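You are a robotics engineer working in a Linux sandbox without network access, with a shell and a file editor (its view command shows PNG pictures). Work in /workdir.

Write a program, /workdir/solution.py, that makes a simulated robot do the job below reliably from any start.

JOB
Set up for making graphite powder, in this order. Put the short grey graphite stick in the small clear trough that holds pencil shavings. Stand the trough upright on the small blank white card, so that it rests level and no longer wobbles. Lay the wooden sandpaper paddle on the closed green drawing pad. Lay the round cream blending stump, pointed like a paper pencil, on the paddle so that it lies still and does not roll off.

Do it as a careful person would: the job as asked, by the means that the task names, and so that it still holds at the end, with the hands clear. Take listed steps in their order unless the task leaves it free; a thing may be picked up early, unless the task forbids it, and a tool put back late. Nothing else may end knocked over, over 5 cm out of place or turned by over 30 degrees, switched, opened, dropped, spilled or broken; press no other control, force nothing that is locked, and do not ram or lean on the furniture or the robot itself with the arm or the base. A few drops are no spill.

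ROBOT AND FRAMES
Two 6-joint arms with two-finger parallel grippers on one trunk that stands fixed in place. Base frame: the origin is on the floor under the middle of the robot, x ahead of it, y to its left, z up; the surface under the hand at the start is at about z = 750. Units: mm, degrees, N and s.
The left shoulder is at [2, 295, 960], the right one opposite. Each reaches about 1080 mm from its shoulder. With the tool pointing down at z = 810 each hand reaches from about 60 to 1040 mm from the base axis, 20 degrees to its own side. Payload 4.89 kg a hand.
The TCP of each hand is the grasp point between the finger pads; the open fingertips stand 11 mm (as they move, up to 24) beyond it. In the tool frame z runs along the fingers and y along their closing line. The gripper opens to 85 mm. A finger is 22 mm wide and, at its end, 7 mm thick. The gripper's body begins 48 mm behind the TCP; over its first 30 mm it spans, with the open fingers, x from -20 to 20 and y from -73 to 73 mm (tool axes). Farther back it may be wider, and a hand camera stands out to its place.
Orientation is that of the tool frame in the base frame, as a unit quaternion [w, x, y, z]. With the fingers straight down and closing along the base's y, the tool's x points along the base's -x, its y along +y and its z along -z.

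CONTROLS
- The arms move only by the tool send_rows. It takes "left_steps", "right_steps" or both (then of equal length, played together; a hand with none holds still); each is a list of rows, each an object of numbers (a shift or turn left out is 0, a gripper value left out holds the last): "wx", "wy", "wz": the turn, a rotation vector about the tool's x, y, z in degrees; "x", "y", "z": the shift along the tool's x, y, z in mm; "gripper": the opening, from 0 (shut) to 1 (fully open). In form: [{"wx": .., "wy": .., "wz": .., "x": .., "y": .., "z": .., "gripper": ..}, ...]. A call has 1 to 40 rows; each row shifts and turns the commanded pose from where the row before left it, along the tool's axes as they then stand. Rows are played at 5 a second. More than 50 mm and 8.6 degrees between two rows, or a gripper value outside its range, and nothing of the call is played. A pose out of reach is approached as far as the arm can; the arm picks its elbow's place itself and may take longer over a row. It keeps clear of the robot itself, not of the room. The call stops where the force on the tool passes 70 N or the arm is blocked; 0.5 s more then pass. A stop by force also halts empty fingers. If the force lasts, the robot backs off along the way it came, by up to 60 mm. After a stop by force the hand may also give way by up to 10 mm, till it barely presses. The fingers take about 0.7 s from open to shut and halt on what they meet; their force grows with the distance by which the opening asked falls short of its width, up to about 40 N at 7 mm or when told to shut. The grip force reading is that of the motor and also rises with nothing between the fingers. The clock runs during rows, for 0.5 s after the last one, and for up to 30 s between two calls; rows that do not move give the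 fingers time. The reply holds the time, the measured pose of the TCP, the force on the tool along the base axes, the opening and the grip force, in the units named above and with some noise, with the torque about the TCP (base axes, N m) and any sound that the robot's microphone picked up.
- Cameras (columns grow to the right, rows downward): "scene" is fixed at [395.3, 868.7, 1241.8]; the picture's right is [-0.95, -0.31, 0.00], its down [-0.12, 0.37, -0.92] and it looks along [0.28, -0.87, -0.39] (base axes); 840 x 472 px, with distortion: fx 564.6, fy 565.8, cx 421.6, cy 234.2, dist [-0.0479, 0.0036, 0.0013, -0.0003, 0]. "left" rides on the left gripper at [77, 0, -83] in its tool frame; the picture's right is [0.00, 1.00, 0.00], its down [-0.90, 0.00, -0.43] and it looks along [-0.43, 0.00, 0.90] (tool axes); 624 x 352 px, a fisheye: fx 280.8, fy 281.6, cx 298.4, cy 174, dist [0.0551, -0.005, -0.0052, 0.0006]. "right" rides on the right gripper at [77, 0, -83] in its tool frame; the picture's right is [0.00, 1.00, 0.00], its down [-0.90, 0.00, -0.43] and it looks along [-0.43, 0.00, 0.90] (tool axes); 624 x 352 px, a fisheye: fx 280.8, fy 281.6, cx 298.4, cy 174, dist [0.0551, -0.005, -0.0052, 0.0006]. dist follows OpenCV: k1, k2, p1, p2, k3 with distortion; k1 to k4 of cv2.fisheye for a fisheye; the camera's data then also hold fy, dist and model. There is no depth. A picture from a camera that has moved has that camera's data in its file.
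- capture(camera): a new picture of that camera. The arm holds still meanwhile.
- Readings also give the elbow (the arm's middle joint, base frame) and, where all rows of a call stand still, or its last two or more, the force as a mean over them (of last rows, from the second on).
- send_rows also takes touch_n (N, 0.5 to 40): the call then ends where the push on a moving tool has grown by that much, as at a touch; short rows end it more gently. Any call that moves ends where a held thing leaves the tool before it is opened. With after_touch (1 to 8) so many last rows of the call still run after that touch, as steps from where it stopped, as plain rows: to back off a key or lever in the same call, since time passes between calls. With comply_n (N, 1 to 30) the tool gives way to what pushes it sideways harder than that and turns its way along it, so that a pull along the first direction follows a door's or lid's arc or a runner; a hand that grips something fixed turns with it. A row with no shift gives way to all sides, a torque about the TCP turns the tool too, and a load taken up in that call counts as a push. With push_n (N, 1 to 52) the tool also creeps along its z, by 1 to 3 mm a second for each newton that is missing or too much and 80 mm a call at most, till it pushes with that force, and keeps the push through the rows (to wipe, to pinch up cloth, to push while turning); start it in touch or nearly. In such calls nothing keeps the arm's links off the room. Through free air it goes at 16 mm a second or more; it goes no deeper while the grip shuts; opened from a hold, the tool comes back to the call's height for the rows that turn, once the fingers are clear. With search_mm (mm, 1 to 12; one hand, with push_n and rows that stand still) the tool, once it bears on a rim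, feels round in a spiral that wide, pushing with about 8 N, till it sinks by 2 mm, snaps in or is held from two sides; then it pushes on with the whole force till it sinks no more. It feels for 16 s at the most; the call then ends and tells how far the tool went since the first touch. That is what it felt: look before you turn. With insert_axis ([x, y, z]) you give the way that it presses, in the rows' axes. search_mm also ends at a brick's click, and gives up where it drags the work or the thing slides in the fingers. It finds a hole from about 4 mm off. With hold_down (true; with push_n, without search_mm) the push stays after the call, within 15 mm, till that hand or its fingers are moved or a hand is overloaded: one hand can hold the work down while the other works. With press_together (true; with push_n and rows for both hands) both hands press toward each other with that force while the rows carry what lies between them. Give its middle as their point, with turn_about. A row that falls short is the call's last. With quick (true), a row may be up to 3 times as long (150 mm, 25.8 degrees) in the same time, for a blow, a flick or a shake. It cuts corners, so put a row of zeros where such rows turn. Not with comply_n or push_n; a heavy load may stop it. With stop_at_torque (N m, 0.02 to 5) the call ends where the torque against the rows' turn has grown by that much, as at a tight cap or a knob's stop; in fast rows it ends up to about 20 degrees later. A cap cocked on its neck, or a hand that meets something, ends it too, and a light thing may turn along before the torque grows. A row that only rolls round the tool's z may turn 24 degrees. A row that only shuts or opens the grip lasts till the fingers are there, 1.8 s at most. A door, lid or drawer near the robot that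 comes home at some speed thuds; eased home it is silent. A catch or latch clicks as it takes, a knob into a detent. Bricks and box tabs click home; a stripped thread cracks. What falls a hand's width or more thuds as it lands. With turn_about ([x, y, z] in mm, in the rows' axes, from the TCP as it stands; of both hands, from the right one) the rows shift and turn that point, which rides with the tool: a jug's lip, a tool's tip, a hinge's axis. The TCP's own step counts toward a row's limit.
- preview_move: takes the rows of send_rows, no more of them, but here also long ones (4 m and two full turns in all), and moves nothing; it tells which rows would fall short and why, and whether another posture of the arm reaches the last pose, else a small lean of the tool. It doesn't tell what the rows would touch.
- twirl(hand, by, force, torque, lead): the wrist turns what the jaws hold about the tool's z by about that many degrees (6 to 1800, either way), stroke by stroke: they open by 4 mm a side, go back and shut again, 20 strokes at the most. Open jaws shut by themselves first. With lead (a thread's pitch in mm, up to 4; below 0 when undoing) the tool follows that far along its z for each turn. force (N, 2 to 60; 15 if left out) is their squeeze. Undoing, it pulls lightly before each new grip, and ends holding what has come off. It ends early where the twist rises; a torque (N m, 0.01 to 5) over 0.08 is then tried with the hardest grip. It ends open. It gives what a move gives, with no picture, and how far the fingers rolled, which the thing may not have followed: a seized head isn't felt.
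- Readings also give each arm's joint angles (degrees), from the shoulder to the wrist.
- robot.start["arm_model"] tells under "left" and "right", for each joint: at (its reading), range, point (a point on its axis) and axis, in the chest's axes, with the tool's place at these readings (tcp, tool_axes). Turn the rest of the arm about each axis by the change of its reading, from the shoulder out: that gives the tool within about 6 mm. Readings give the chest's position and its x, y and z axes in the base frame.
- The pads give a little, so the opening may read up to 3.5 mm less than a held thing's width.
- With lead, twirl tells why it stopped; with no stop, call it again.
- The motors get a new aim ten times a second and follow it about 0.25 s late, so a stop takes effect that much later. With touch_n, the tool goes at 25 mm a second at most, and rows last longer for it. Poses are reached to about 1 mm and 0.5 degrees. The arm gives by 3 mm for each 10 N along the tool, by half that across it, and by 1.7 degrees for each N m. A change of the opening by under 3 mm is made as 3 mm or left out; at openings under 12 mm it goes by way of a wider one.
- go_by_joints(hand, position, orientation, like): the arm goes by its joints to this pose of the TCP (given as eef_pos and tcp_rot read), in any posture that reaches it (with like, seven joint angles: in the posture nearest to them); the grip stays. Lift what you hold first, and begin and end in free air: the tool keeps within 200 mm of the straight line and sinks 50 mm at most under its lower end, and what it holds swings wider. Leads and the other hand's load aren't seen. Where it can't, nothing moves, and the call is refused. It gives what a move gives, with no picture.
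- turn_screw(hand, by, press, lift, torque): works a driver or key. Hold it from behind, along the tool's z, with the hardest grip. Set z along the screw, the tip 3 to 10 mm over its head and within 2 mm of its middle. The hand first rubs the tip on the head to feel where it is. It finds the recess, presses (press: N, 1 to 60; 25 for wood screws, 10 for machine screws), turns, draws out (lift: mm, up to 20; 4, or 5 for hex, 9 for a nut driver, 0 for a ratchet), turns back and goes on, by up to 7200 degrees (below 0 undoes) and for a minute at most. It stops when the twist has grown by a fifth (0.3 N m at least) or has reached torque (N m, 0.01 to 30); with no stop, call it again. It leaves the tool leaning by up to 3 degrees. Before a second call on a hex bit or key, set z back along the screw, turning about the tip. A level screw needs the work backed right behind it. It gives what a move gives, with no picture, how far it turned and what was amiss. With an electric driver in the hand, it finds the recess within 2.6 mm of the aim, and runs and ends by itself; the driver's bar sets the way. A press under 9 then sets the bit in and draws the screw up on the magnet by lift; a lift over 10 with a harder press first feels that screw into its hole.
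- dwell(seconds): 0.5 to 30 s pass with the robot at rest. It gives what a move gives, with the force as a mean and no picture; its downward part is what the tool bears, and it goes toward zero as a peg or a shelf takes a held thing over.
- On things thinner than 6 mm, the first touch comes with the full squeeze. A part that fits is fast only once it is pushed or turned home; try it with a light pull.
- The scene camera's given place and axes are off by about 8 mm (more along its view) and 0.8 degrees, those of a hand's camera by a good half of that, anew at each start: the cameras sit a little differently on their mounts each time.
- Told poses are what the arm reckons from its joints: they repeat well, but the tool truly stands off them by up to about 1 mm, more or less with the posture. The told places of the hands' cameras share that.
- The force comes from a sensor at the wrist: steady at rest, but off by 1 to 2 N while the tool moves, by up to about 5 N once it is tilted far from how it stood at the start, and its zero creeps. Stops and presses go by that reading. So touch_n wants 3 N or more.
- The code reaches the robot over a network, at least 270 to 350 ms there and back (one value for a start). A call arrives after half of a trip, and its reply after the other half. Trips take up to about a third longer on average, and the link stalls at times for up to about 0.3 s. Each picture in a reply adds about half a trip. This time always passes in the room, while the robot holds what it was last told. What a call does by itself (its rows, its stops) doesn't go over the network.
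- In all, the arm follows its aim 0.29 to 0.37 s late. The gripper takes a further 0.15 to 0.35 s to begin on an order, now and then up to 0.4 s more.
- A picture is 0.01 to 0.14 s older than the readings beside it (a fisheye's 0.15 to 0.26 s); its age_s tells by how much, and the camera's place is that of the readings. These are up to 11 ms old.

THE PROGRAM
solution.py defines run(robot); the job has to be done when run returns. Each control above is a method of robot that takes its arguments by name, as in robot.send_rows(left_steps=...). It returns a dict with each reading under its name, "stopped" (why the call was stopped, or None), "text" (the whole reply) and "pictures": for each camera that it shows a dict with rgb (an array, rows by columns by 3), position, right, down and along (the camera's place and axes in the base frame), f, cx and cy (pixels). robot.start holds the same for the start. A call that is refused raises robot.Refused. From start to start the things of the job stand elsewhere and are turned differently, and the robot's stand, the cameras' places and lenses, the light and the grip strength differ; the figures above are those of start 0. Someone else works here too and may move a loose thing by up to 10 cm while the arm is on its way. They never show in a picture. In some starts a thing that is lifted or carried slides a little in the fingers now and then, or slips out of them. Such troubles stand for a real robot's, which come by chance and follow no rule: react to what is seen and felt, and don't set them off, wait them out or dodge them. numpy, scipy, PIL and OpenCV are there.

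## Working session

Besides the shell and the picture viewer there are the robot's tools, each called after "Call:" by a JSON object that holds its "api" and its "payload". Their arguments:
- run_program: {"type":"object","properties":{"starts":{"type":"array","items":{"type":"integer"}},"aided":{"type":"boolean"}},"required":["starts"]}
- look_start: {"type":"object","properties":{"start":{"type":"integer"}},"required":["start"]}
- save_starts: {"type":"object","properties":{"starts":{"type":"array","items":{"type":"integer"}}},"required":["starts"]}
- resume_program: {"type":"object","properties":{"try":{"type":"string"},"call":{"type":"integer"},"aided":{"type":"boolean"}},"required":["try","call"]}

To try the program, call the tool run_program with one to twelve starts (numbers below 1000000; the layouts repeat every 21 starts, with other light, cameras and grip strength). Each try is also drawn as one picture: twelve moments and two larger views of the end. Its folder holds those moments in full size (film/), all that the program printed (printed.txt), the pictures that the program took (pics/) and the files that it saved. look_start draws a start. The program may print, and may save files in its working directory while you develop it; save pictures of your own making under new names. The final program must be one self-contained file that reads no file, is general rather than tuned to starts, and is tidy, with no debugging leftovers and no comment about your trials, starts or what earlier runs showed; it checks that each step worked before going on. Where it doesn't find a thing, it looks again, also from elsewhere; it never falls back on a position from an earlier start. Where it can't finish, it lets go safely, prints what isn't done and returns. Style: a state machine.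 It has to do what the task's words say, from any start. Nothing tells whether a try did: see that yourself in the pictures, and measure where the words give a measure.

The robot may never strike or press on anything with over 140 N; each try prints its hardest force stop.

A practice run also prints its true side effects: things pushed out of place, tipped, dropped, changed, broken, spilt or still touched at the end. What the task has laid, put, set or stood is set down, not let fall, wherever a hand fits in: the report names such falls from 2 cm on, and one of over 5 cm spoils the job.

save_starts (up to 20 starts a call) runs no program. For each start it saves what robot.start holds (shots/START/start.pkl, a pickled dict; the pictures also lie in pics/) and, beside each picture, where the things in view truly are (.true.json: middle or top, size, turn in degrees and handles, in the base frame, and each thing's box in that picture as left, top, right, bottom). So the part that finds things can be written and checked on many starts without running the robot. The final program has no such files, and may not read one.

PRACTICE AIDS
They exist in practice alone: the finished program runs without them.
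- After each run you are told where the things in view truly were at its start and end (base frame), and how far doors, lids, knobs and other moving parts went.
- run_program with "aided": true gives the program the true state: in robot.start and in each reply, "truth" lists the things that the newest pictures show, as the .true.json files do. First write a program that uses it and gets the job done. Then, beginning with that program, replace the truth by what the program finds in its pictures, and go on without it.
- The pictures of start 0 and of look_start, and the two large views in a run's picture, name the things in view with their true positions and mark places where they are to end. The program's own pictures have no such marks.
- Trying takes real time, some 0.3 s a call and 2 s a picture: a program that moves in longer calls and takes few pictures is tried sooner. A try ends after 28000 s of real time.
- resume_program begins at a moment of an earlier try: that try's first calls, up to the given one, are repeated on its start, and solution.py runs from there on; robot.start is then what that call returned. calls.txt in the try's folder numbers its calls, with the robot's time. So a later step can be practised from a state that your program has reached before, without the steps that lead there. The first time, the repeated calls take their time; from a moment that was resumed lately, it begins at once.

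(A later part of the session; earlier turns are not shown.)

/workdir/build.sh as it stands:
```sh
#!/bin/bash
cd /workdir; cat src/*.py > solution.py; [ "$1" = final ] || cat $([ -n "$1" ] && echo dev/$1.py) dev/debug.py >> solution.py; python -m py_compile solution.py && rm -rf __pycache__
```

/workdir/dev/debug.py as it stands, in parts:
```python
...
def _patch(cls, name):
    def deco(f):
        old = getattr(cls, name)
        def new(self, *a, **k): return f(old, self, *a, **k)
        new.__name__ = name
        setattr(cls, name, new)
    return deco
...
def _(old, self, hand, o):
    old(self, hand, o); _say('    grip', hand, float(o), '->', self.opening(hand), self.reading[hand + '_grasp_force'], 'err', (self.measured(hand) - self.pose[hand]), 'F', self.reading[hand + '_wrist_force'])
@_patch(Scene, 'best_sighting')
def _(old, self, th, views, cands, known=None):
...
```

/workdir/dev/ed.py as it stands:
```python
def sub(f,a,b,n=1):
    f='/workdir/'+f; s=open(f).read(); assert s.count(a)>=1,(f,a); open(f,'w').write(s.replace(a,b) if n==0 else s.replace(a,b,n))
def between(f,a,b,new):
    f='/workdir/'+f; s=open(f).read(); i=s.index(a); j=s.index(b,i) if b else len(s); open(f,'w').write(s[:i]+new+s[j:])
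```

```bash
cd /workdir && grep -n "^lift\|^verify\|^grasp" runs/015_start30/out.txt; sed -n '26,33p;80,100p' runs/015_start30/calls.txt | tr '\n' ';'; grep -h "grip" runs/015_start{23,26,27,28}/out.txt | awk '$6>2' | cut -c1-100; python - <<'E'
import sys; sys.path.insert(0,'dev')
from ed import *
sub('dev/debug.py',"'F', self.reading[hand + '_wrist_force'])\n@_patch(Scene","'F', self.reading[hand + '_wrist_force'], 'STOP ' + self.reading['stopped'] if self.reading['stopped'] else '')\n@_patch(Scene")
E
cat > solution.py <<'E'
def run(robot):
    s = robot.start
    print(s["stopped"], s["text"][:200], s["left_eef_pos"], s["left_opening"], s["left_grasp_force"], s["left_wrist_force"])
E
```

```text
17:grasp graphite stick t 61.4 pic 17
19:lift graphite stick t 74.9 pic 17
28:verify graphite stick t 97.1 pic 18
39:grasp shavings trough t 109.0 pic 20
41:lift shavings trough t 119.0 pic 20
50:verify shavings trough t 140.3 pic 21
61:grasp sandpaper paddle t 151.3 pic 23
63:lift sandpaper paddle t 161.3 pic 23
72:verify sandpaper paddle t 182.3 pic 24
84:grasp blending stump t 206.2 pic 26
86:lift blending stump t 219.9 pic 26
96:verify blending stump t 242.9 pic 27
26 63.5 s send_rows;27 67.2 s send_rows;28 69.0 s send_rows;29 74.9 s send_rows;30 76.6 s send_rows;31 79.4 s send_rows;32 79.7 s capture;33 84.5 s send_rows;80 184.2 s send_rows;81 186.1 s dwell;82 186.4 s capture;83 196.8 s send_rows;84 198.7 s send_rows;85 206.2 s send_rows;86 206.6 s capture;87 208.5 s send_rows;88 212.3 s send_rows;89 214.0 s send_rows;90 219.9 s send_rows;91 221.7 s send_rows;92 226.7 s send_rows;93 227.0 s capture;94 230.4 s send_rows;95 232.2 s send_rows;96 234.5 s send_rows;97 236.5 s send_rows;98 238.1 s send_rows;99 239.4 s dwell;100 241.1 s send_rows;    grip right 3.0 -> 6.7 36.6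 err [ 0.2 -0.3  0.2  0.   0.2 -0. ] F [0.6, 0.2, 0.7]
    grip right 54.0 -> 58.5 20.1 err [-0.   0.2  0.9 -0.4 -0.1 -0.2] F [-0.2, -0.1, 0.6]
    grip right 28.0 -> 31.1 20.0 err [ 1.8  0.1  2.1  0.2 -0.1 -0.1] F [-0.1, 0.2, 2.5]
    grip left 7.0 -> 10.9 22.4 err [ 0.5  0.1  2.9  0.1 -0.1  0. ] F [1.1, -0.4, 1.0]
    grip right 3.0 -> 6.6 24.3 err [ 0.4  0.2  0.1  0.1 -0.2 -0.1] F [-0.2, 0.2, -0.3]
    grip right 54.0 -> 58.1 17.8 err [ 0.6  0.3  1.  -0.1 -0.2 -0. ] F [0.6, 0.9, 0.1]
    grip right 28.0 -> 31.6 17.3 err [-0.5 -0.3  2.   0.1 -0.  -0.2] F [-0.2, 0.2, 0.6]
    grip left 7.0 -> 11.3 15.7 err [ 0.1 -0.3  0.4 -0.1 -0.2  0.2] F [-0.3, 0.1, 0.7]
    grip right 3.0 -> 6.8 20.3 err [ 0.2 -0.3  0.2  0.1  0.1  0.2] F [0.2, -0.3, 0.7]
    grip right 54.0 -> 58.0 17.9 err [ 0.3 -0.1  0.4 -0.3  0.   0.1] F [0.1, -0.7, 0.4]
    grip left 28.0 -> 30.8 17.7 err [ 0.  -1.1  3.4 -0.  -0.2  0.1] F [0.6, 0.0, -0.1]
    grip left 7.0 -> 11.2 17.6 err [ 0.4 -0.5  0.5 -0.3 -0.3 -0. ] F [0.3, 0.3, -0.1]
    grip right 3.0 -> 6.8 6.4 err [ 0.6  0.1  0.1  0.   0.1 -0.2] F [-0.1, 0.5, -0.3]
    grip right 54.0 -> 58.0 20.6 err [-0.4 -1.  -0.1 -0.2  0.2 -0.1] F [0.3, 0.3, 0.9]
    grip right 28.0 -> 31.6 19.8 err [ 0.9  0.3  1.5  0.4  0.2 -0.3] F [-0.6, -0.3, 2.1]
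    grip left 7.0 -> 10.9 9.7 err [-0.6 -2.1  0.8 -0.6  0.2 -0.3] F [-0.6, 0.0, 0.1]
```

Call:
{"api": "resume_program", "payload": {"try": "015_start30", "call": 29}}

```text
start 30: the program ran to its end; ended at 75 s after 0 calls; force stops 0; side effects: graphite stick is still touched; picture: runs/016_start30/film.png
truly, at the start (base frame, mm): graphite stick middle [524.0, -320.0, 753.0], turned 13.0 degrees; shavings tray middle [643.0, -430.0, 769.0], turned -132.0 degrees; small mount board middle [507.0, -95.0, 751.0], turned 126.0 degrees; sandpaper lead pointer middle [671.0, -228.0, 754.0], turned -8.0 degrees; drawing pad middle [554.0, 168.0, 755.0], turned 31.0 degrees; blending stump middle [1004.0, 385.0, 755.0], turned 174.0 degrees; sharpener crank middle [675.0, -626.0, 830.0], turned to 90.0 degrees (shut 0.0, open 360.0); drawing pencil middle [848.0, 54.0, 753.0], turned -1.0 degrees; drawing pencil middle [857.0, 170.0, 754.0], turned 71.0 degrees; drawing pencil middle [853.0, 46.0, 753.0], turned -1.0 degrees; drawing pencil middle [855.0, 39.0, 753.0], turned -1.0 degrees; block eraser middle [800.0, -75.0, 756.0], turned 10.0 degrees; shading study middle [880.0, -395.0, 751.0], turned -2.0 degrees; sketch sheet middle [875.0, 208.0, 750.0], its own corners [[726.0, 313.0, 750.0], [727.0, 103.0, 750.0], [1024.0, 103.0, 750.0], [1023.0, 313.0, 750.0]], 100% lying open
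truly, at the end (base frame, mm): graphite stick middle [525.0, -320.0, 754.0], turned 12.0 degrees; shavings tray middle [643.0, -430.0, 769.0], turned -132.0 degrees; small mount board middle [507.0, -95.0, 751.0], turned 126.0 degrees; sandpaper lead pointer middle [671.0, -228.0, 754.0], turned -8.0 degrees; drawing pad middle [554.0, 168.0, 755.0], turned 31.0 degrees; blending stump middle [1004.0, 385.0, 755.0], turned 174.0 degrees; sharpener crank middle [675.0, -626.0, 830.0], turned to 90.0 degrees (shut 0.0, open 360.0); battery eraser middle [834.0, -144.0, 759.0], turned -6.0 degrees; shading study middle [880.0, -395.0, 751.0], turned -2.0 degrees; block eraser middle [800.0, -75.0, 756.0], turned 10.0 degrees; eraser button middle [854.0, -146.0, 769.0], slid to -0.0 (shut 0.0, open 2.0); eraser nib middle [895.0, -151.0, 759.0], turned to -0.0 degrees (shut 0.0, open 360.0)
truly, parts that move: sharpener crank turns from 0 (shut) to 360 (open) degrees: 90 at the start, 90 to 90 on the way, 90 at the end; lamp switch turns from -9 (shut) to 9 (open) degrees: 9 at the start, 9 to 9 on the way, 9 at the end; lamp arm turns from 0 (shut) to -70 (open) degrees: -0 at the start, -0 to -0 on the way, -0 at the end; eraser button slides from 0 (shut) to 2 (open) mm: -0 at the start, -0 to -0 on the way, -0 at the end; eraser nib turns from 0 (shut) to 360 (open) degrees: -0 at the start, -0 to -0 on the way, -0 at the end; spray button slides from 0 (shut) to 6 (open) mm: -0 at the start, -0 to -0 on the way, -0 at the end
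None t: 74.9
left_eef_pos: [360.3, 599.8, 998.9]
left_tcp_rot: [0.002, -0.172, 0.985, -0.001]
left_wrist_force: [0.1, -0.3, -0.6]
left_mean force: [0.24, -0.28, -0.39]
left_wrist_torque: [0.03, -0.01, -0.0 [360.3, 599.8, 998.9] 85.1 0.1 [0.1, -0.3, -0.6]
```

```bash
cd /workdir && for s in 23 26 27 28 21 37; do echo -n "$s: "; grep "^grasp\|^lift" runs/015_start$s/out.txt | awk '{ if ($1=="grasp") t=$5; else printf "%s %.1f  ", $3, $5-t }'; echo; done
```

```text
23: stick 9.8  trough 10.6  paddle 10.1  stump 10.3  
26: stick 9.6  trough 9.7  paddle 9.7  stump 10.3  
27: stick 9.6  trough 9.7  paddle 9.7  stump 9.9  
28: stick 9.2  trough 10.1  paddle 10.2  stump 13.8  
21: stick 10.3  trough 10.2  paddle 9.8  stump 10.5  
37: stick 10.4  trough 9.9  paddle 10.3  stump 10.7  
```

```bash
cd /workdir && cat > solution.py <<'E'
def run(robot):
    s = robot.start
    print(s["stopped"], [l for l in s["text"].splitlines() if not l.startswith(("right_", "chest", "left_j", "left_el"))])
    for i in range(2):
        s = robot.dwell(seconds=1)
        print(s["left_opening"], s["left_grasp_force"], s["left_eef_pos"], s["left_wrist_force"])
E
```

```text
(no output)
```

Call:
{"api": "resume_program", "payload": {"try": "015_start30", "call": 90}}

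```text
start 30: the program ran to its end; ended at 224 s after 2 calls; force stops 1, the hardest at 70 N; side effects: stump is still touched; picture: runs/017_start30/film.png
truly, at the start (base frame, mm): graphite stick middle [524.0, -320.0, 753.0], turned 13.0 degrees; shavings tray middle [643.0, -430.0, 769.0], turned -132.0 degrees; small mount board middle [507.0, -95.0, 751.0], turned 126.0 degrees; sandpaper lead pointer middle [671.0, -228.0, 754.0], turned -8.0 degrees; drawing pad middle [554.0, 168.0, 755.0], turned 31.0 degrees; blending stump middle [1004.0, 385.0, 755.0], turned 174.0 degrees; sharpener crank middle [675.0, -626.0, 830.0], turned to 90.0 degrees (shut 0.0, open 360.0); drawing pencil middle [848.0, 54.0, 753.0], turned -1.0 degrees; drawing pencil middle [857.0, 170.0, 754.0], turned 71.0 degrees; drawing pencil middle [853.0, 46.0, 753.0], turned -1.0 degrees; drawing pencil middle [855.0, 39.0, 753.0], turned -1.0 degrees; block eraser middle [800.0, -75.0, 756.0], turned 10.0 degrees; shading study middle [880.0, -395.0, 751.0], turned -2.0 degrees; sketch sheet middle [875.0, 208.0, 750.0], its own corners [[726.0, 313.0, 750.0], [727.0, 103.0, 750.0], [1024.0, 103.0, 750.0], [1023.0, 313.0, 750.0]], 100% lying open
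truly, at the end (base frame, mm): graphite stick middle [512.0, -98.0, 760.0], turned -68.0 degrees; shavings tray middle [504.0, -91.0, 771.0], turned -128.0 degrees; small mount board middle [507.0, -95.0, 751.0], turned 126.0 degrees; sandpaper lead pointer middle [559.0, 163.0, 764.0], turned -29.0 degrees; drawing pad middle [554.0, 168.0, 755.0], turned 31.0 degrees; blending stump middle [1004.0, 384.0, 756.0], turned 174.0 degrees; blending brush middle [880.0, 500.0, 754.0], turned 0.0 degrees; sketch sheet middle [875.0, 208.0, 750.0], its own corners [[726.0, 313.0, 750.0], [727.0, 103.0, 750.0], [1024.0, 103.0, 750.0], [1023.0, 313.0, 750.0]], 100% lying open; lamp switch middle [1140.0, 595.0, 775.0], turned to 9.0 degrees (shut -9.0, open 9.0); drawing pencil middle [857.0, 170.0, 754.0], turned 71.0 degrees; paper slip middle [922.0, 95.0, 750.0], its own corners [[950.0, 101.0, 750.0], [893.0, 100.0, 750.0], [893.0, 90.0, 750.0], [950.0, 90.0, 750.0]], 100% lying open; red artificial flower bunch middle [961.0, 76.0, 783.0], turned -90.0 degrees; desk lamp middle [1185.0, 640.0, 961.0], turned -90.0 degrees; yellow artificial flower bunch middle [944.0, 70.0, 782.0], turned -90.0 degrees; pink artificial flower bunch middle [971.0, 65.0, 784.0], turned -90.0 degrees; small wicker basket middle [959.0, 63.0, 796.0], turned -90.0 degrees
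truly, parts that move: sharpener crank turns from 0 (shut) to 360 (open) degrees: 90 at the start, 90 to 90 on the way, 90 at the end; right desk drawer slides from 0 (shut) to 330 (open) mm: 0 at the start, 0 to 0 on the way, 0 at the end; eraser button slides from 0 (shut) to 2 (open) mm: -0 at the start, -0 to -0 on the way, -0 at the end; eraser nib turns from 0 (shut) to 360 (open) degrees: -0 at the start, -0 to -0 on the way, -0 at the end; lamp switch turns from -9 (shut) to 9 (open) degrees: 9 at the start, 9 to 9 on the way, 9 at the end
None ['t: 219.9', 'left_eef_pos: [1000.7, 383.7, 780.4]', 'left_tcp_rot: [0.142, 0.054, 0.988, -0.007]', 'left_wrist_force: [0.5, -0.5, 0.2]', 'left_mean force: [0.27, -0.51, 0.01]', 'left_wrist_torque: [0.08, 0.04, 0.02]', 'left_opening: 10.8', 'left_grasp_force: 5.9', "left joints allow a turn about the tool's z of: [160.0, -180.0]", 'stops so far: 1, the hardest at 70 N']
10.8 5.8 [1000.7, 383.8, 780.4] [0.4, -0.6, 0.1]
10.8 5.6 [1000.7, 383.8, 780.4] [0.2, -0.7, -0.1]
```

```bash
cd /workdir && ./build.sh && wc -l src/*.py solution.py && cat build.sh && cat src/10_head.py src/20_camera.py
```

```text
    81 src/10_head.py
   196 src/20_camera.py
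   157 src/30_things.py
   165 src/40_finding.py
    95 src/50_clutter.py
   127 src/55_scene.py
   116 src/60_arms.py
   229 src/70_planning.py
   378 src/80_job.py
  1608 solution.py
  3152 total
#!/bin/bash
cd /workdir; cat src/*.py > solution.py; [ "$1" = final ] || cat $([ -n "$1" ] && echo dev/$1.py) dev/debug.py >> solution.py; python -m py_compile solution.py && rm -rf __pycache__
"""Sets up the desk for making graphite powder.

Stick into the trough, trough onto the card, paddle onto the pad, stump onto the paddle.
Everything is found in the pictures of the hand cameras. Units: mm, degrees, N.
"""
import copy
import itertools
from collections import Counter
from contextlib import suppress
from dataclasses import dataclass, replace
from functools import cached_property

import cv2
import numpy as np
from scipy import ndimage
from scipy.optimize import least_squares
from scipy.spatial import cKDTree
from scipy.spatial.transform import Rotation

DESK = 750.0
FULL_OPENING = 85.0
HANDS = ("left", "right")


class Stuck(Exception):
    """The job can't be taken further."""


# ---------------------------------------------------------------- geometry
# A pose is (x, y, z, yaw, pitch, roll). With all angles 0 the fingers point down and close along
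# the base's y; pitch swings them forward about their closing line, roll swings them sideways.

TOOL_DOWN = np.diag([-1.0, 1.0, -1.0])


def tool_axes(pose):
    """The tool's axes, as columns, for one pose or an array of poses."""
    angles = np.asarray(pose, float)[..., 3:] * (1, -1, 1)
    return Rotation.from_euler("ZYX", angles, degrees=True).as_matrix() @ TOOL_DOWN


def heading(yaw):
    """The level unit vector at this yaw."""
    a = np.radians(yaw)
    return np.stack([np.cos(a), np.sin(a)], -1)


def wrap(angle, period=360.0):
    return (angle + period / 2) % period - period / 2


def at_height(xy, z):
    xy = np.asarray(xy, float)
    return np.concatenate([xy, np.broadcast_to(z, xy.shape[:-1])[..., None]], -1)


def raised(poses, by):
    return poses + np.array([0, 0, by, 0, 0, 0])


def fingertip_reach(opening):
    """How far the fingertips stand beyond the TCP; they swing forward as they close."""
    swing = 37.0 - (FULL_OPENING - opening) / 2
    return np.sqrt(57.5 ** 2 - swing ** 2) - 33.0


def gripper_boxes(opening):
    """The hand as boxes (x0, x1, y0, y1, z0, z1) in the tool frame, from the fingertips back."""
    y, tip = opening / 2, fingertip_reach(opening)
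    knuckle = 64 + 0.14 * opening
    finger = [(-11, 11, y, y + 7.5, tip - 38, tip),
              (-9, 9, y, y + 14, tip - 42, tip - 6),
              (-14, 14, y, y + 32, tip - 58, tip - 42),
              (-20, 20, min(y, 7), y + 16, -85, tip - 58),
              (-7, 7, y + 16, (y + 32 + knuckle) / 2, tip - 76, tip - 58),
              (-7, 7, y + 16, knuckle, -100, tip - 76)]
    mirrored = [(x0, x1, -y1, -y0, z0, z1) for x0, x1, y0, y1, z0, z1 in finger]
    body = [(-20, 20, -40, 40, -100, -48),
            (-56, 38, -38, 38, -200, -83),
            (38, 101, -16, 16, -128, -82)]
    return finger + mirrored + body


# ---------------------------------------------------------------- cameras

def ramp(values, zero, one):
    return np.clip((values - zero) / (one - zero), 0, 1)


def disc(radius):
    return cv2.getStructuringElement(cv2.MORPH_ELLIPSE, (2 * int(round(radius)) + 1,) * 2)


class View:
    """One picture of a hand camera. `mount` corrects that camera's place and is shared by its pictures."""

    def __init__(self, hand, picture, pose, opening, mount, tint=1.0):
        self.hand, self.mount = hand, mount
        rgb = np.asarray(picture["rgb"], np.float32)
        self.rgb = rgb / np.float32(1 + (tint - 1) * ramp(rgb.mean(-1, keepdims=True), 260, 140))
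        self.told_place = np.asarray(picture["position"], float)
        self.told_axes = np.array([picture["right"], picture["down"], picture["along"]], float).T
        self.focal = np.array([picture["f"], picture["fy"]])
        self.centre = np.array([picture["cx"], picture["cy"]])
        self.dist = np.asarray(picture["dist"], float)[:4]
        self.tcp, self.tool = np.asarray(pose[:3], float), tool_axes(pose)
        self.opening = opening
        self.usable = self.edges = None
        self.mask_hand(1.5 if mount.any() else 6.0)

    @cached_property
    def cues(self):
        return picture_cues(self.rgb)

    @cached_property
    def ground(self):
        return bare_ground(self)

    def frame(self, mount=None):
        """The camera's place and axes, corrected by a shift and a turn in its own frame."""
        mount = self.mount if mount is None else mount
        turn = Rotation.from_rotvec(mount[3:], degrees=True).as_matrix()
        return self.told_place + self.told_axes @ mount[:3], self.told_axes @ turn

    def project(self, points):
        place, axes = self.frame()
        local = ((points - place) @ axes).astype(np.float32)
        radius = np.hypot(local[..., 0], local[..., 1]) + 1e-6
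        theta = np.minimum(np.arctan2(radius, local[..., 2]), 1.6)
        scale = theta * np.polyval([*self.dist[::-1], 1.0], theta * theta) / radius
        return (local[..., :2] * scale[..., None] * self.focal + self.centre).astype(np.float32)

    def mask_hand(self, margin):
        """Marks the pixels that show neither the hand itself nor the dark rim of the lens."""
        rows, cols = self.rgb.shape[:2]
        v, u = np.mgrid[:rows, :cols]
        inside = np.hypot(u - self.centre[0], v - self.centre[1]) < 1.12 * self.focal[0]
        usable = inside.astype(np.uint8)
        for x0, x1, y0, y1, z0, z1 in gripper_boxes(self.opening)[:-2]:
            spans = [np.linspace(a - margin, b + margin, 3) for a, b in ((x0, x1), (y0, y1), (z0, z1))]
            self.blank(usable, self.tcp + np.array(list(itertools.product(*spans))) @ self.tool.T)
        usable[[0, -1], :] = usable[:, [0, -1]] = 0
        self.usable = usable

    def hand_tint(self):
        """The colour that the camera gives to the hand's grey parts."""
        rgb = self.rgb[cv2.erode(1 - self.usable, disc(8)) > 0]
        level = rgb.mean(1, keepdims=True)
        grey = (level[:, 0] > 20) & (level[:, 0] < 120)
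        return np.median(rgb[grey] / level[grey], 0).clip(0.8, 1.2) if grey.sum() > 500 else 1.0

    def blank(self, mask, corners):
        cv2.fillConvexPoly(mask, cv2.convexHull(np.round(self.project(corners)).astype(np.int32)), 0)

    def without(self, solids):
        """The same picture, with what these convex solids hide marked as unusable."""
        other = copy.copy(self)
        other.usable = self.usable.copy()
        for corners in solids:
            self.blank(other.usable, corners)
        return other

    def sample(self, points, image=None):
        """The picture's values at a 2-D array of points, and where they can be trusted."""
        pixels = self.project(points)
        image = self.rgb if image is None else image
        return (cv2.remap(image, pixels, None, cv2.INTER_LINEAR),
                cv2.remap(self.usable, pixels, None, cv2.INTER_NEAREST) > 0)

    def pixel_size(self, points):
        """About how many mm of a level surface one pixel covers at these points."""
        offset = points - self.frame()[0]
        distance = np.linalg.norm(offset, axis=-1)
        return distance / self.focal[0] * np.sqrt(distance / np.maximum(-offset[..., 2], 1.0))


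class Grid:
    """A level raster over the desk: rows run along x, columns along y."""

    def __init__(self, x0, x1, y0, y1, step):
        self.origin, self.step = np.array([x0, y0], float), step
        self.xy = np.stack(np.meshgrid(np.arange(x0, x1, step), np.arange(y0, y1, step), indexing="ij"), -1)
        self.shape = self.xy.shape[:2]

    def place(self, cell):
        return self.origin + np.asarray(cell) * self.step

    def cell(self, xy):
        return (np.asarray(xy) - self.origin) / self.step

    def at(self, image, xy):
        """The values of an image of this raster in the cells nearest to these places."""
        cells = np.round(self.cell(xy)).astype(int).clip(0, np.array(self.shape) - 1)
        return image[cells[..., 0], cells[..., 1]]


WORK_AREA = (180, 1200, -780, 780)
PAPER_TOP = DESK + 1.0


def paper_edges(view):
    """Where white paper ends against the dark desk: rays in the camera's frame, normals, mm a pixel."""
    grid = Grid(*WORK_AREA, 2.0)
    grey = view.rgb.mean(-1)
    rgb, seen = view.sample(at_height(grid.xy, PAPER_TOP))
    white = seen & (rgb.min(-1) > 150) & (np.ptp(rgb, axis=-1) < 0.13 * rgb.max(-1))
    white = ndimage.binary_opening(ndimage.binary_closing(white, iterations=3), iterations=9)
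    white = ndimage.binary_propagation(white, mask=seen & (rgb.min(-1) > 150))
    smooth = ndimage.gaussian_filter(rgb.mean(-1), 1.5)
    rim = np.argwhere(white & ~ndimage.binary_erosion(white))[::2]
    if len(rim) == 0:
        return np.zeros((0, 3)), np.zeros((0, 2)), np.zeros(0)
    normal = -np.stack([g[tuple(rim.T)] for g in np.gradient(smooth)], -1)
    normal /= np.linalg.norm(normal, axis=1, keepdims=True) + 1e-9
    xy = grid.place(rim)
    steps = np.linspace(-10, 10, 41)
    profile, seen = view.sample(at_height(xy[:, None] + normal[:, None] * steps[:, None], PAPER_TOP), grey)
    paper, desk = profile[:, :8], profile[:, -8:]
    contrast = paper.mean(1) - desk.mean(1)
    share = (profile - desk.mean(1, keepdims=True)) / np.maximum(contrast, 1)[:, None]
    points = at_height(xy + normal * (steps[0] + 0.5 * (share.sum(1) - 0.5))[:, None], PAPER_TOP)
    size = 1 / np.linalg.norm(view.project(points + at_height(normal, 0)) - view.project(points), axis=1).clip(0.01)
    inner, _ = view.sample(at_height(xy[:, None] - normal[:, None] * np.arange(8, 40, 4)[:, None], PAPER_TOP), grey)
    good = (seen.all(1) & (contrast > 90) & (paper.std(1) < 5) & (desk.std(1) < 5) & (size < 2.5)
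            & (inner.min(1) > 0.85 * paper.mean(1)))
    place, axes = view.frame()
    return ((points - place) @ axes)[good], normal[good], size[good]


def calibrate(views, mounts, flat=None):
    """Corrects the cameras' mounts so that all pictures agree on where the papers' edges lie.

    `flat` tells the places where white things are known to be as flat as paper.
    """
    for view in views:
        view.edges = view.edges or paper_edges(view)
    owner = np.concatenate([np.full(len(view.edges[0]), i) for i, view in enumerate(views)])
    sight, normal, size = (np.concatenate(part) for part in zip(*(view.edges for view in views)))

    def on_desk(x):
        """The edge points for given mounts and for a given glow of white into dark in each picture."""
        trial = dict(zip(HANDS, x[:12].reshape(2, 6)))
        place, axes = map(np.array, zip(*(view.frame(trial[view.hand]) for view in views)))
        ray = np.einsum("nij,nj->ni", axes[owner], sight)
        hit = place[owner, :2] + ray[:, :2] / ray[:, 2:] * (PAPER_TOP - place[owner, 2:])
        return hit - normal * ((0.4 + x[12:][owner]) * size)[:, None]

    x = np.concatenate([mounts[hand] for hand in HANDS] + [np.zeros(len(views))])
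    if flat is not None:
        keep = flat(on_desk(x))
        owner, sight, normal, size = owner[keep], sight[keep], normal[keep], size[keep]
    spread = np.concatenate([np.tile([4, 4, 7, 0.4, 0.4, 0.4], 2), np.full(len(views), 0.15)])
    for gate in (25.0, 10.0, 4.0):
        keys = np.c_[on_desk(x), normal * gate * 4]
        first, second = [np.zeros(0, int)], [np.zeros(0, int)]
        for i in np.unique(owner):
            own, later = np.flatnonzero(owner == i), np.flatnonzero(owner > i)
            distance, nearest = cKDTree(keys[own]).query(keys[later])
            first.append(own[nearest[distance < gate]])
            second.append(later[distance < gate])
        first, second = np.concatenate(first), np.concatenate(second)
        if len(first) < 100:
            return False
        weight = 1 / (0.1 * gate * np.hypot(size[first], size[second]))

        def misfit(x):
            hit = on_desk(x)
            error = ((hit[first] - hit[second]) * normal[first]).sum(1) * weight
            return np.concatenate([np.sign(error) * np.sqrt(np.log1p(error ** 2)) * 0.25, x / spread])

        fit = least_squares(misfit, x, x_scale=spread, max_nfev=20)
        x = fit.x
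    for hand, mount in zip(HANDS, x[:12].reshape(2, 6)):
        mounts[hand][:] = mount
    for view in views:
        view.mask_hand(2.0)
    return True
```

```bash
cd /workdir && cat src/30_things.py src/40_finding.py
```

```text
# ---------------------------------------------------------------- the things of the job
# Each thing has its own frame: u along its long axis, v across it, heights from its underside.
# A spot is (x, y, yaw) of that frame.

@dataclass(frozen=True)
class Mark:
    """One trait of a thing's looks: a cue that is expected (or, with `absent`, not) at some points."""
    cue: str
    points: np.ndarray
    height: float
    weight: float
    normal: float = 0.0
    absent: bool = False


def lattice(u0, u1, v0, v1, spacing):
    """Points that cover a rectangle, its rim included."""
    us, vs = (np.linspace(a, b, int(np.ceil((b - a) / spacing)) + 1) for a, b in ((u0, u1), (v0, v1)))
    return np.stack(np.meshgrid(us, vs, indexing="ij"), -1).reshape(-1, 2)


def area(cue, u0, u1, v0, v1, height, weight, absent=False):
    spacing = max(np.sqrt((u1 - u0) * (v1 - v0) / 24), (u1 - u0) / 12, (v1 - v0) / 12)
    return [Mark(cue, lattice(u0, u1, v0, v1, spacing), height, weight, absent=absent)]


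def sides(u0, u1, half_width, height, weight, absent=False):
    """Two edges along u."""
    return [Mark("edge", lattice(u0, u1, v, v, (u1 - u0) / 14), height, weight, 90.0, absent)
            for v in (-half_width, half_width)]


def flanks(cue, u0, u1, v, height, weight):
    """Two strips beside the thing that don't show its own cue."""
    return area(cue, u0, u1, -v - 2, -v + 2, height, weight, True) + area(cue, u0, u1, v - 2, v + 2, height, weight, True)


def end(u, half_width, height, weight):
    """An edge across u."""
    return [Mark("edge", lattice(u, u, -half_width, half_width, max(half_width / 6, 1.5)), height, weight)]


def turned(places, turns):
    return np.array([(u, v, turn) for u, v in places for turn in turns], float)


def inside(box, points):
    """How far points of a thing's frame lie inside a box (u0, u1, half width, ...)."""
    u, v = points[..., 0], points[..., 1]
    return np.minimum(np.minimum(u - box[0], box[1] - u), box[2] - np.abs(v))


@dataclass(frozen=True, eq=False)
class Thing:
    name: str
    solids: tuple               # boxes (u0, u1, half width, height)
    period: float               # the turn after which it looks the same
    key_cue: str                # the cue that its middle shows
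    marks: list
    least_quality: float        # how well the marks have to be met
    bed: tuple = ()             # the box on whose top other things can lie
    grips: tuple = ()           # ways to take it: (u, turn of the hand, width, height of the fingertips, cost)
    max_pitch: float = 0.0
    max_roll: float = 0.0
    flat_top: bool = False
    rests: np.ndarray = None    # spots for it in its target's frame, the best first
    bearing: np.ndarray = None  # its points that have to lie over the target's bed

    @property
    def length(self):
        return max(box[1] for box in self.solids) - min(box[0] for box in self.solids)

    @property
    def height(self):
        return max(box[3] for box in self.solids)

    def footprint(self, spacing):
        return np.concatenate([lattice(u0, u1, -v, v, spacing) for u0, u1, v, _ in self.solids])

    def corners(self, spot, floor):
        """For each of its boxes, slightly enlarged, the corners in the base frame."""
        return [np.concatenate([at_height(to_desk(spot, lattice(u0 - 2, u1 + 2, -v - 2, v + 2, 30)), floor + z)
                                for z in (0, height)]) for u0, u1, v, height in self.solids]


STICK = Thing(
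    "graphite stick", ((-23.5, 23.5, 3.5, 7.0),), 180.0, "grey",
    area("grey", -20, 20, -1, 1, 7, 1.5) + sides(-20, 20, 3.6, 6.5, 1.0)
    + end(-23.5, 1.5, 7, 0.5) + end(23.5, 1.5, 7, 0.5) + flanks("grey", -20, 20, 11, 3, 0.3)
    + sides(-38, -29, 3.6, 6.5, 0.25, True) + sides(29, 38, 3.6, 6.5, 0.25, True), 0.7,
    grips=((0, 0, 7, 1.3, 0), (-8, 0, 7, 1.3, 4), (8, 0, 7, 1.3, 4), (0, 90, 47, 1.3, 8)),
    max_pitch=24, max_roll=8, flat_top=True, rests=turned([(0, 0)], range(0, 360, 15)), bearing=lattice(-18, 18, 0, 0, 36))
TROUGH = Thing(
    "shavings trough", ((-34.0, 34.0, 29.0, 38.0), (-54.0, -34.0, 11.0, 19.0)), 360.0, "speckle",
    area("speckle", -25, 0, -22, 22, 4, 1.0) + area("speckle", 0, 26, -22, 22, 4, 1.0)
    + area("tan", -25, 26, -22, 22, 4, 1.0) + flanks("speckle", -20, 20, 41, 4, 0.4)
    + area("speckle", 42, 48, -20, 20, 4, 0.4, True)
    + sides(-28, 28, 28.3, 38, 0.5) + end(33.3, 24, 38, 0.2) + end(-33.3, 24, 38, 0.2)
    + sides(-26, 28, 27, 4, 0.3) + end(32, 22, 4, 0.4) + end(-30.5, 22, 4, 0.3)
    + area("grey", -50, -37, -7, 7, 19, 0.8) + sides(-51, -37, 11, 19, 0.4) + end(-54, 8, 19, 0.4), 0.53,
    bed=(-32.0, 32.0, 27.0, 4.0), max_pitch=16,
    grips=((0, 0, 58, 15, 0), (-10, 0, 58, 15, 3), (10, 0, 58, 15, 4), (0, 0, 58, 22, 4), (0, 90, 68, 22, 20)),
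    rests=np.array([(*5 * heading(turn), turn) for turn in range(0, 360, 15)]),
    bearing=lattice(-34, 34, -29, 29, 70))
CARD = Thing(
    "white card", ((-74.0, 74.0, 52.5, 2.0),), 180.0, "pale",
    area("pale", -66, 66, -45, 45, 2, 2.0) + area("speckle", -60, 60, -40, 40, 2, 1.0, True)
    + sides(-68, 68, 52.7, 2, 1.0) + end(-74.2, 47, 2, 1.0) + end(74.2, 47, 2, 1.0)
    + flanks("pale", -68, 68, 60, 2, 0.4)
    + area("pale", -84, -80, -47, 47, 2, 0.4, True) + area("pale", 80, 84, -47, 47, 2, 0.4, True), 0.75,
    bed=(-74.0, 74.0, 52.5, 2.0))
PAD = Thing(
    "drawing pad", ((-105.0, 105.0, 74.0, 10.0),), 360.0, "pale",
    area("pale", -95, 35, -65, 65, 10, 2.0) + area("speckle", 49, 58, -48, 48, 10, 1.5)
    + area("pale", 96, 100, -60, 60, 10, 0.5, True) + flanks("pale", -98, 85, 84, 10, 0.4)
    + sides(-98, 85, 74.2, 10, 1.0) + end(-105.2, 68, 10, 1.0) + end(91, 68, 10, 1.0), 0.64,
    bed=(-105.0, 105.0, 74.0, 10.0))
PADDLE = Thing(
    "sandpaper paddle", ((-6.0, 90.0, 16.0, 9.0), (-20.0, -6.0, 15.0, 5.0), (-90.0, -20.0, 11.0, 5.0)),
    360.0, "bright",
    area("sand", 0, 84, -11, 11, 9, 2.0) + area("bright", -84, -12, -7, 7, 5, 1.0)
    + sides(-2, 86, 16.1, 8, 1.0) + sides(-84, -24, 11.1, 5, 0.7) + end(90, 12, 8, 0.5) + end(-90, 6, 5, 0.5)
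    + area("sand", 97, 107, -10, 10, 8, 0.5, True) + flanks("sand", -84, -26, 17, 5, 0.4), 0.7,
    bed=(-5.0, 90.0, 14.0, 9.0), max_pitch=32, max_roll=6, flat_top=True,
    grips=((15, 0, 32, 1.3, 0), (32, 0, 32, 1.3, 3), (50, 0, 32, 1.3, 8), (-36, 0, 22, 1.3, 14)),
    rests=turned(itertools.product((-6, -21, 9, -36, 24), (0, -15, 15, -30, 30)), range(0, 360, 10)),
    bearing=lattice(-70, 70, -10, 10, 140))
STUMP = Thing(
    "blending stump", ((-67.5, 67.5, 5.5, 11.0),), 180.0, "cream",
    area("cream", -52, 52, -2, 2, 9, 2.0) + sides(-54, 0, 5.8, 5.5, 0.5) + sides(0, 54, 5.8, 5.5, 0.5)
    + flanks("cream", -50, 50, 11, 4, 0.55) + end(-67, 1.5, 5.5, 0.1) + end(67, 1.5, 5.5, 0.1)
    + sides(-80, -62, 5.8, 5.5, 0.25, True) + sides(62, 80, 5.8, 5.5, 0.25, True)
    + area("cream", -78, -66, -1, 1, 5.5, 0.3, True) + area("cream", 66, 78, -1, 1, 5.5, 0.3, True), 0.72,
    grips=tuple((u, 0, 11, 1.3, cost) for u, cost in ((0, 0), (-20, 3), (20, 3), (-38, 9), (38, 9))),
    max_pitch=32, max_roll=8, rests=turned([(32, 0)], (0, 180)), bearing=lattice(-6, 6, 0, 0, 12))
STICK_IN_SHAVINGS = replace(STICK, least_quality=0.77, marks=(
    area("grey", -20, 20, -1, 1, 7, 2.0) + area("tan", -20, 20, -1, 1, 7, 2.0, True)
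    + [mark for v in (-8, 8) for cue in ("tan", "speckle") for mark in area(cue, -20, 20, v - 1, v + 1, 2, 0.4)]
    + area("tan", -28, -26, -2, 2, 4, 0.1) + area("tan", 26, 28, -2, 2, 4, 0.1)))

STACKING = THINGS = (CARD, PAD, TROUGH, PADDLE, STUMP, STICK)   # a thing can lie on those before it
STEPS = ((STICK, TROUGH), (TROUGH, CARD), (PADDLE, PAD), (STUMP, PADDLE))


def to_desk(spots, points):
    """Points of a thing's frame in the base frame, for one spot or an array of spots."""
    spots = np.asarray(spots)[..., None, :]
    u, v = np.asarray(points, spots.dtype).T
    cos, sin = np.cos(np.radians(spots[..., 2])), np.sin(np.radians(spots[..., 2]))
    return np.stack([spots[..., 0] + cos * u - sin * v, spots[..., 1] + sin * u + cos * v], -1)


def to_thing(spot, xy):
    """Points of the base frame in the frame of a thing at this spot."""
    return (np.asarray(xy) - spot[:2]) @ np.stack([heading(spot[2]), heading(spot[2] + 90)], -1)


# ---------------------------------------------------------------- finding things in pictures

UNSEEN = 0.5    # what a hidden part of a mark counts for


def picture_cues(rgb):
    """How well each pixel fits each kind of surface, from 0 to 1."""
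    r, g, b = cv2.split(cv2.GaussianBlur(rgb, (0, 0), 0.7))
    most, least = np.maximum(np.maximum(r, g), b) + 4, np.minimum(np.minimum(r, g), b)
    warmth = (r - b) / most
    shade = np.log(rgb.mean(-1) + 20)
    dx, dy = (cv2.Sobel(shade, cv2.CV_32F, *order, scale=1 / 8) for order in ((1, 0), (0, 1)))
    xx, xy, yy = (cv2.GaussianBlur(product, (0, 0), 2) for product in (dx * dx, dx * dy, dy * dy))
    grain = np.sqrt(np.maximum((xx + yy) / 2 - np.hypot((xx - yy) / 2, xy), 0))
    pale = ramp(least, 115, 155) * ramp(warmth, 0.19, 0.11)
    ridge = cv2.morphologyEx(cv2.GaussianBlur(pale * (2 * r - b), (0, 0), 1.5), cv2.MORPH_TOPHAT, disc(14))
    return {"pale": pale,
            "cream": pale * ramp(ridge, 4, 10),
            "bright": ramp(r, 120, 165) * ramp(warmth, -0.12, -0.04),
            "sand": ramp(r, 115, 160) * ramp((g - b) / most, 0.08, 0.18),
            "grey": ramp(warmth, 0.17, 0.06) * ramp(warmth, -0.42, -0.28) * ramp(most, 35, 58)
            * ramp(least, 190, 150) * ramp((r - g) / most, 0.24, 0.12),
            "tan": ramp(cv2.GaussianBlur(warmth, (0, 0), 2), 0.03, 0.14) * ramp(most, 30, 55),
            "speckle": ramp(grain, 0.022, 0.042)}


def shares(marks):
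    weights = np.array([mark.weight for mark in marks])
    return weights / weights.sum()


def log_score(value, seen):
    return np.log(0.1 + 0.9 * (value + UNSEEN * (1 - seen)))


class Evidence:
    """What some views show of level planes over a patch of the desk, fused by their sharpness."""

    def __init__(self, views, grid):
        self.views, self.grid = views, grid
        self.planes, self.layers = {}, {}

    def plane(self, z):
        """For each view: where the plane's cells are in its picture, and how much each counts."""
        if z not in self.planes:
            points, entries = at_height(self.grid.xy, z).astype(np.float32), []
            for view in self.views:
                pixels, size = view.project(points), view.pixel_size(points)
                seen = cv2.remap(view.usable, pixels, None, cv2.INTER_NEAREST) * (size < 3.5).astype(np.uint8)
                entries.append((view, pixels, (cv2.erode(seen, None, iterations=2) / size ** 4).astype(np.float32)))
            self.planes[z] = entries
        return self.planes[z]

    def edges(self, rgb):
        """Edge strength, 1 on a crisp edge, times the cosine and sine of twice its normal's angle."""
        shade = cv2.GaussianBlur(np.sqrt(rgb + 10), (0, 0), 0.7)
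        dx, dy = (cv2.Sobel(shade, cv2.CV_32F, *order, scale=1 / 8) for order in ((0, 1), (1, 0)))
        xx, xy, yy = ((a * b) @ np.ones(3, np.float32) for a, b in ((dx, dx), (dx, dy), (dy, dy)))
        strongest = cv2.dilate(xx + yy, np.ones((3, 3), np.uint8)) + (0.15 * self.grid.step) ** 2
        return np.dstack([xx - yy, 2 * xy]) / strongest[..., None]

    def layer(self, cue, z, blur):
        """The cue where it is seen, with the share that is seen as the last channel."""
        key = (cue, z, blur)
        if key in self.layers:
            return self.layers[key]
        if blur:
            layer = cv2.GaussianBlur(self.layer(cue, z, 0), (0, 0), blur / self.grid.step)
            if cue == "edge":
                layer[..., :2] *= np.hypot(1, 0.8 * blur / self.grid.step)
        else:
            total, weights = 0.0, 1e-9
            for view, pixels, weight in self.plane(z):
                if cue == "edge":
                    values = self.edges(cv2.remap(view.rgb, pixels, None, cv2.INTER_LINEAR))
                else:
                    values = cv2.remap(view.cues[cue], pixels, None, cv2.INTER_LINEAR)[..., None]
                total, weights = total + values * weight[..., None], weights + weight[..., None]
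            layer = np.dstack([total / weights, weights > 1e-6]).astype(np.float32)
        self.layers[key] = layer
        return layer

    def agreement(self, mark, spots, z, blur):
        """For each spot: which share of a mark's points agrees with it, and which share is seen."""
        layer = self.layer(mark.cue, z, blur)
        cells = ((to_desk(spots, mark.points) - self.grid.origin) / self.grid.step)[..., ::-1].astype(np.float32)
        mean = cv2.reduce(cv2.remap(layer, cells, None, cv2.INTER_LINEAR), 1, cv2.REDUCE_AVG)[:, 0]
        value, seen = mean[:, 0], mean[:, -1]
        if mark.cue == "edge":
            value = (mean[:, :2] * heading(2 * (spots[:, 2] + mark.normal))).sum(1)
        value = np.clip(value, 0, seen)
        return seen - value if mark.absent else value, seen

    def match(self, marks, spots, floor, blur):
        """For each spot, from 0 to 1: a score to rank by, how well the seen marks are met, how much is seen."""
        value, seen = np.moveaxis([self.agreement(mark, spots, floor + mark.height, blur) for mark in marks], 0, -1)
        weight = shares(marks)
        share = seen @ weight + 1e-6
        quality = np.exp(seen * np.log(0.1 + 0.9 * value / (seen + 1e-6)) @ weight / share)
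        return np.array([np.exp(log_score(value, seen) @ weight), quality, share])

    def sift(self, marks, spots, z, blur):
        """The spots that fit roughly, with their scores; for speed, all marks are looked for at one height."""
        total = np.zeros(len(spots))
        for share, mark in sorted(zip(shares(marks), marks), key=lambda pair: -pair[0]):
            if len(spots):
                total += share * log_score(*self.agreement(mark, spots, z, blur))
                spots, total = spots[total > np.log(0.45)], total[total > np.log(0.45)]
        return np.c_[spots, total]


@dataclass
class Sighting:
    spot: np.ndarray
    score: float
    margin: float   # by how much the seen marks are met better than they have to be
    seen: float


def fit(thing, views, spot, floor, inertia=0.001):
    """Moves a guess to where the thing's marks fit best; each mm has to gain `inertia` in score."""
    reach = thing.length / 2 + 35
    sharpest = min(view.pixel_size(at_height(spot[:2], floor)) for view in views)
    step = float(np.clip(max(sharpest, thing.length / 200), 0.6, 1.5))
    evidence = Evidence(views, Grid(spot[0] - reach, spot[0] + reach, spot[1] - reach, spot[1] + reach, step))
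    offsets = np.array(list(itertools.product((0, -1, 1, -2, 2), repeat=3)), float)
    offsets[:, 2] *= np.degrees(2.5 / thing.length)
    for stride, blur in ((2.5, 2.5), (1.5, 1.5), (1.5, 1.5), (0.7, 1.0), (0.7, 1.0), (0.3, 1.0)):
        trials = np.c_[to_desk(spot, offsets[:, :2] * stride), spot[2] + offsets[:, 2] * stride]
        matches = evidence.match(thing.marks, trials, floor, blur)
        best = np.argmax(matches[0] - inertia * np.abs(offsets).sum(1) * stride)
        spot = trials[best]
    score, quality, seen = matches[:, best]
    return Sighting(spot, score, quality - thing.least_quality, seen)


def guesses(thing, evidence, floor, allowed, count):
    """The most likely spots of a thing among the cells that `allowed` lets through."""
    grid, level = evidence.grid, 6.0
    width = min(2 * thing.solids[0][2], 40)
    spacing = 3.0 if width < 20 else 4.5 if thing.length < 200 else 6.0
    every = max(1, round(spacing / grid.step))
    key = evidence.layer(thing.key_cue, floor + level, width / 5)[::every, ::every]
    xy = grid.xy[::every, ::every]
    xy = xy[(key[..., 0] > 0.4 * key[..., 1]) | (key[..., 1] < 0.5)]
    xy = xy[allowed(xy)]
    turn = min(np.degrees(3.2 * spacing / thing.length), 10)
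    low = [mark for mark in thing.marks if mark.height < 12]
    sparse = [replace(mark, points=mark.points[2::5]) for mark in low]
    ranked = [np.zeros((0, 4))]
    for yaw, first in itertools.product(np.arange(0, thing.period, turn), range(0, len(xy), 30000)):
        spots = at_height(xy[first:first + 30000], yaw).astype(np.float32)
        rough = evidence.sift(sparse, spots, floor + level, 0.6 * spacing)
        likely = rough[np.argsort(-rough[:, 3])[:300], :3]
        ranked.append(evidence.sift(low, likely, floor + level, 0.6 * spacing))
    ranked = np.concatenate(ranked)
    spots = ranked[np.argsort(-ranked[:, 3]), :3]
    chosen = []
    while len(spots) and len(chosen) < count:
        chosen.append(spots[0])
        spots = spots[(np.linalg.norm(spots[:, :2] - spots[0, :2], axis=1) > 0.3 * thing.length)
                      | (np.abs(wrap(spots[:, 2] - spots[0, 2], thing.period)) > 30)]
    return chosen
```

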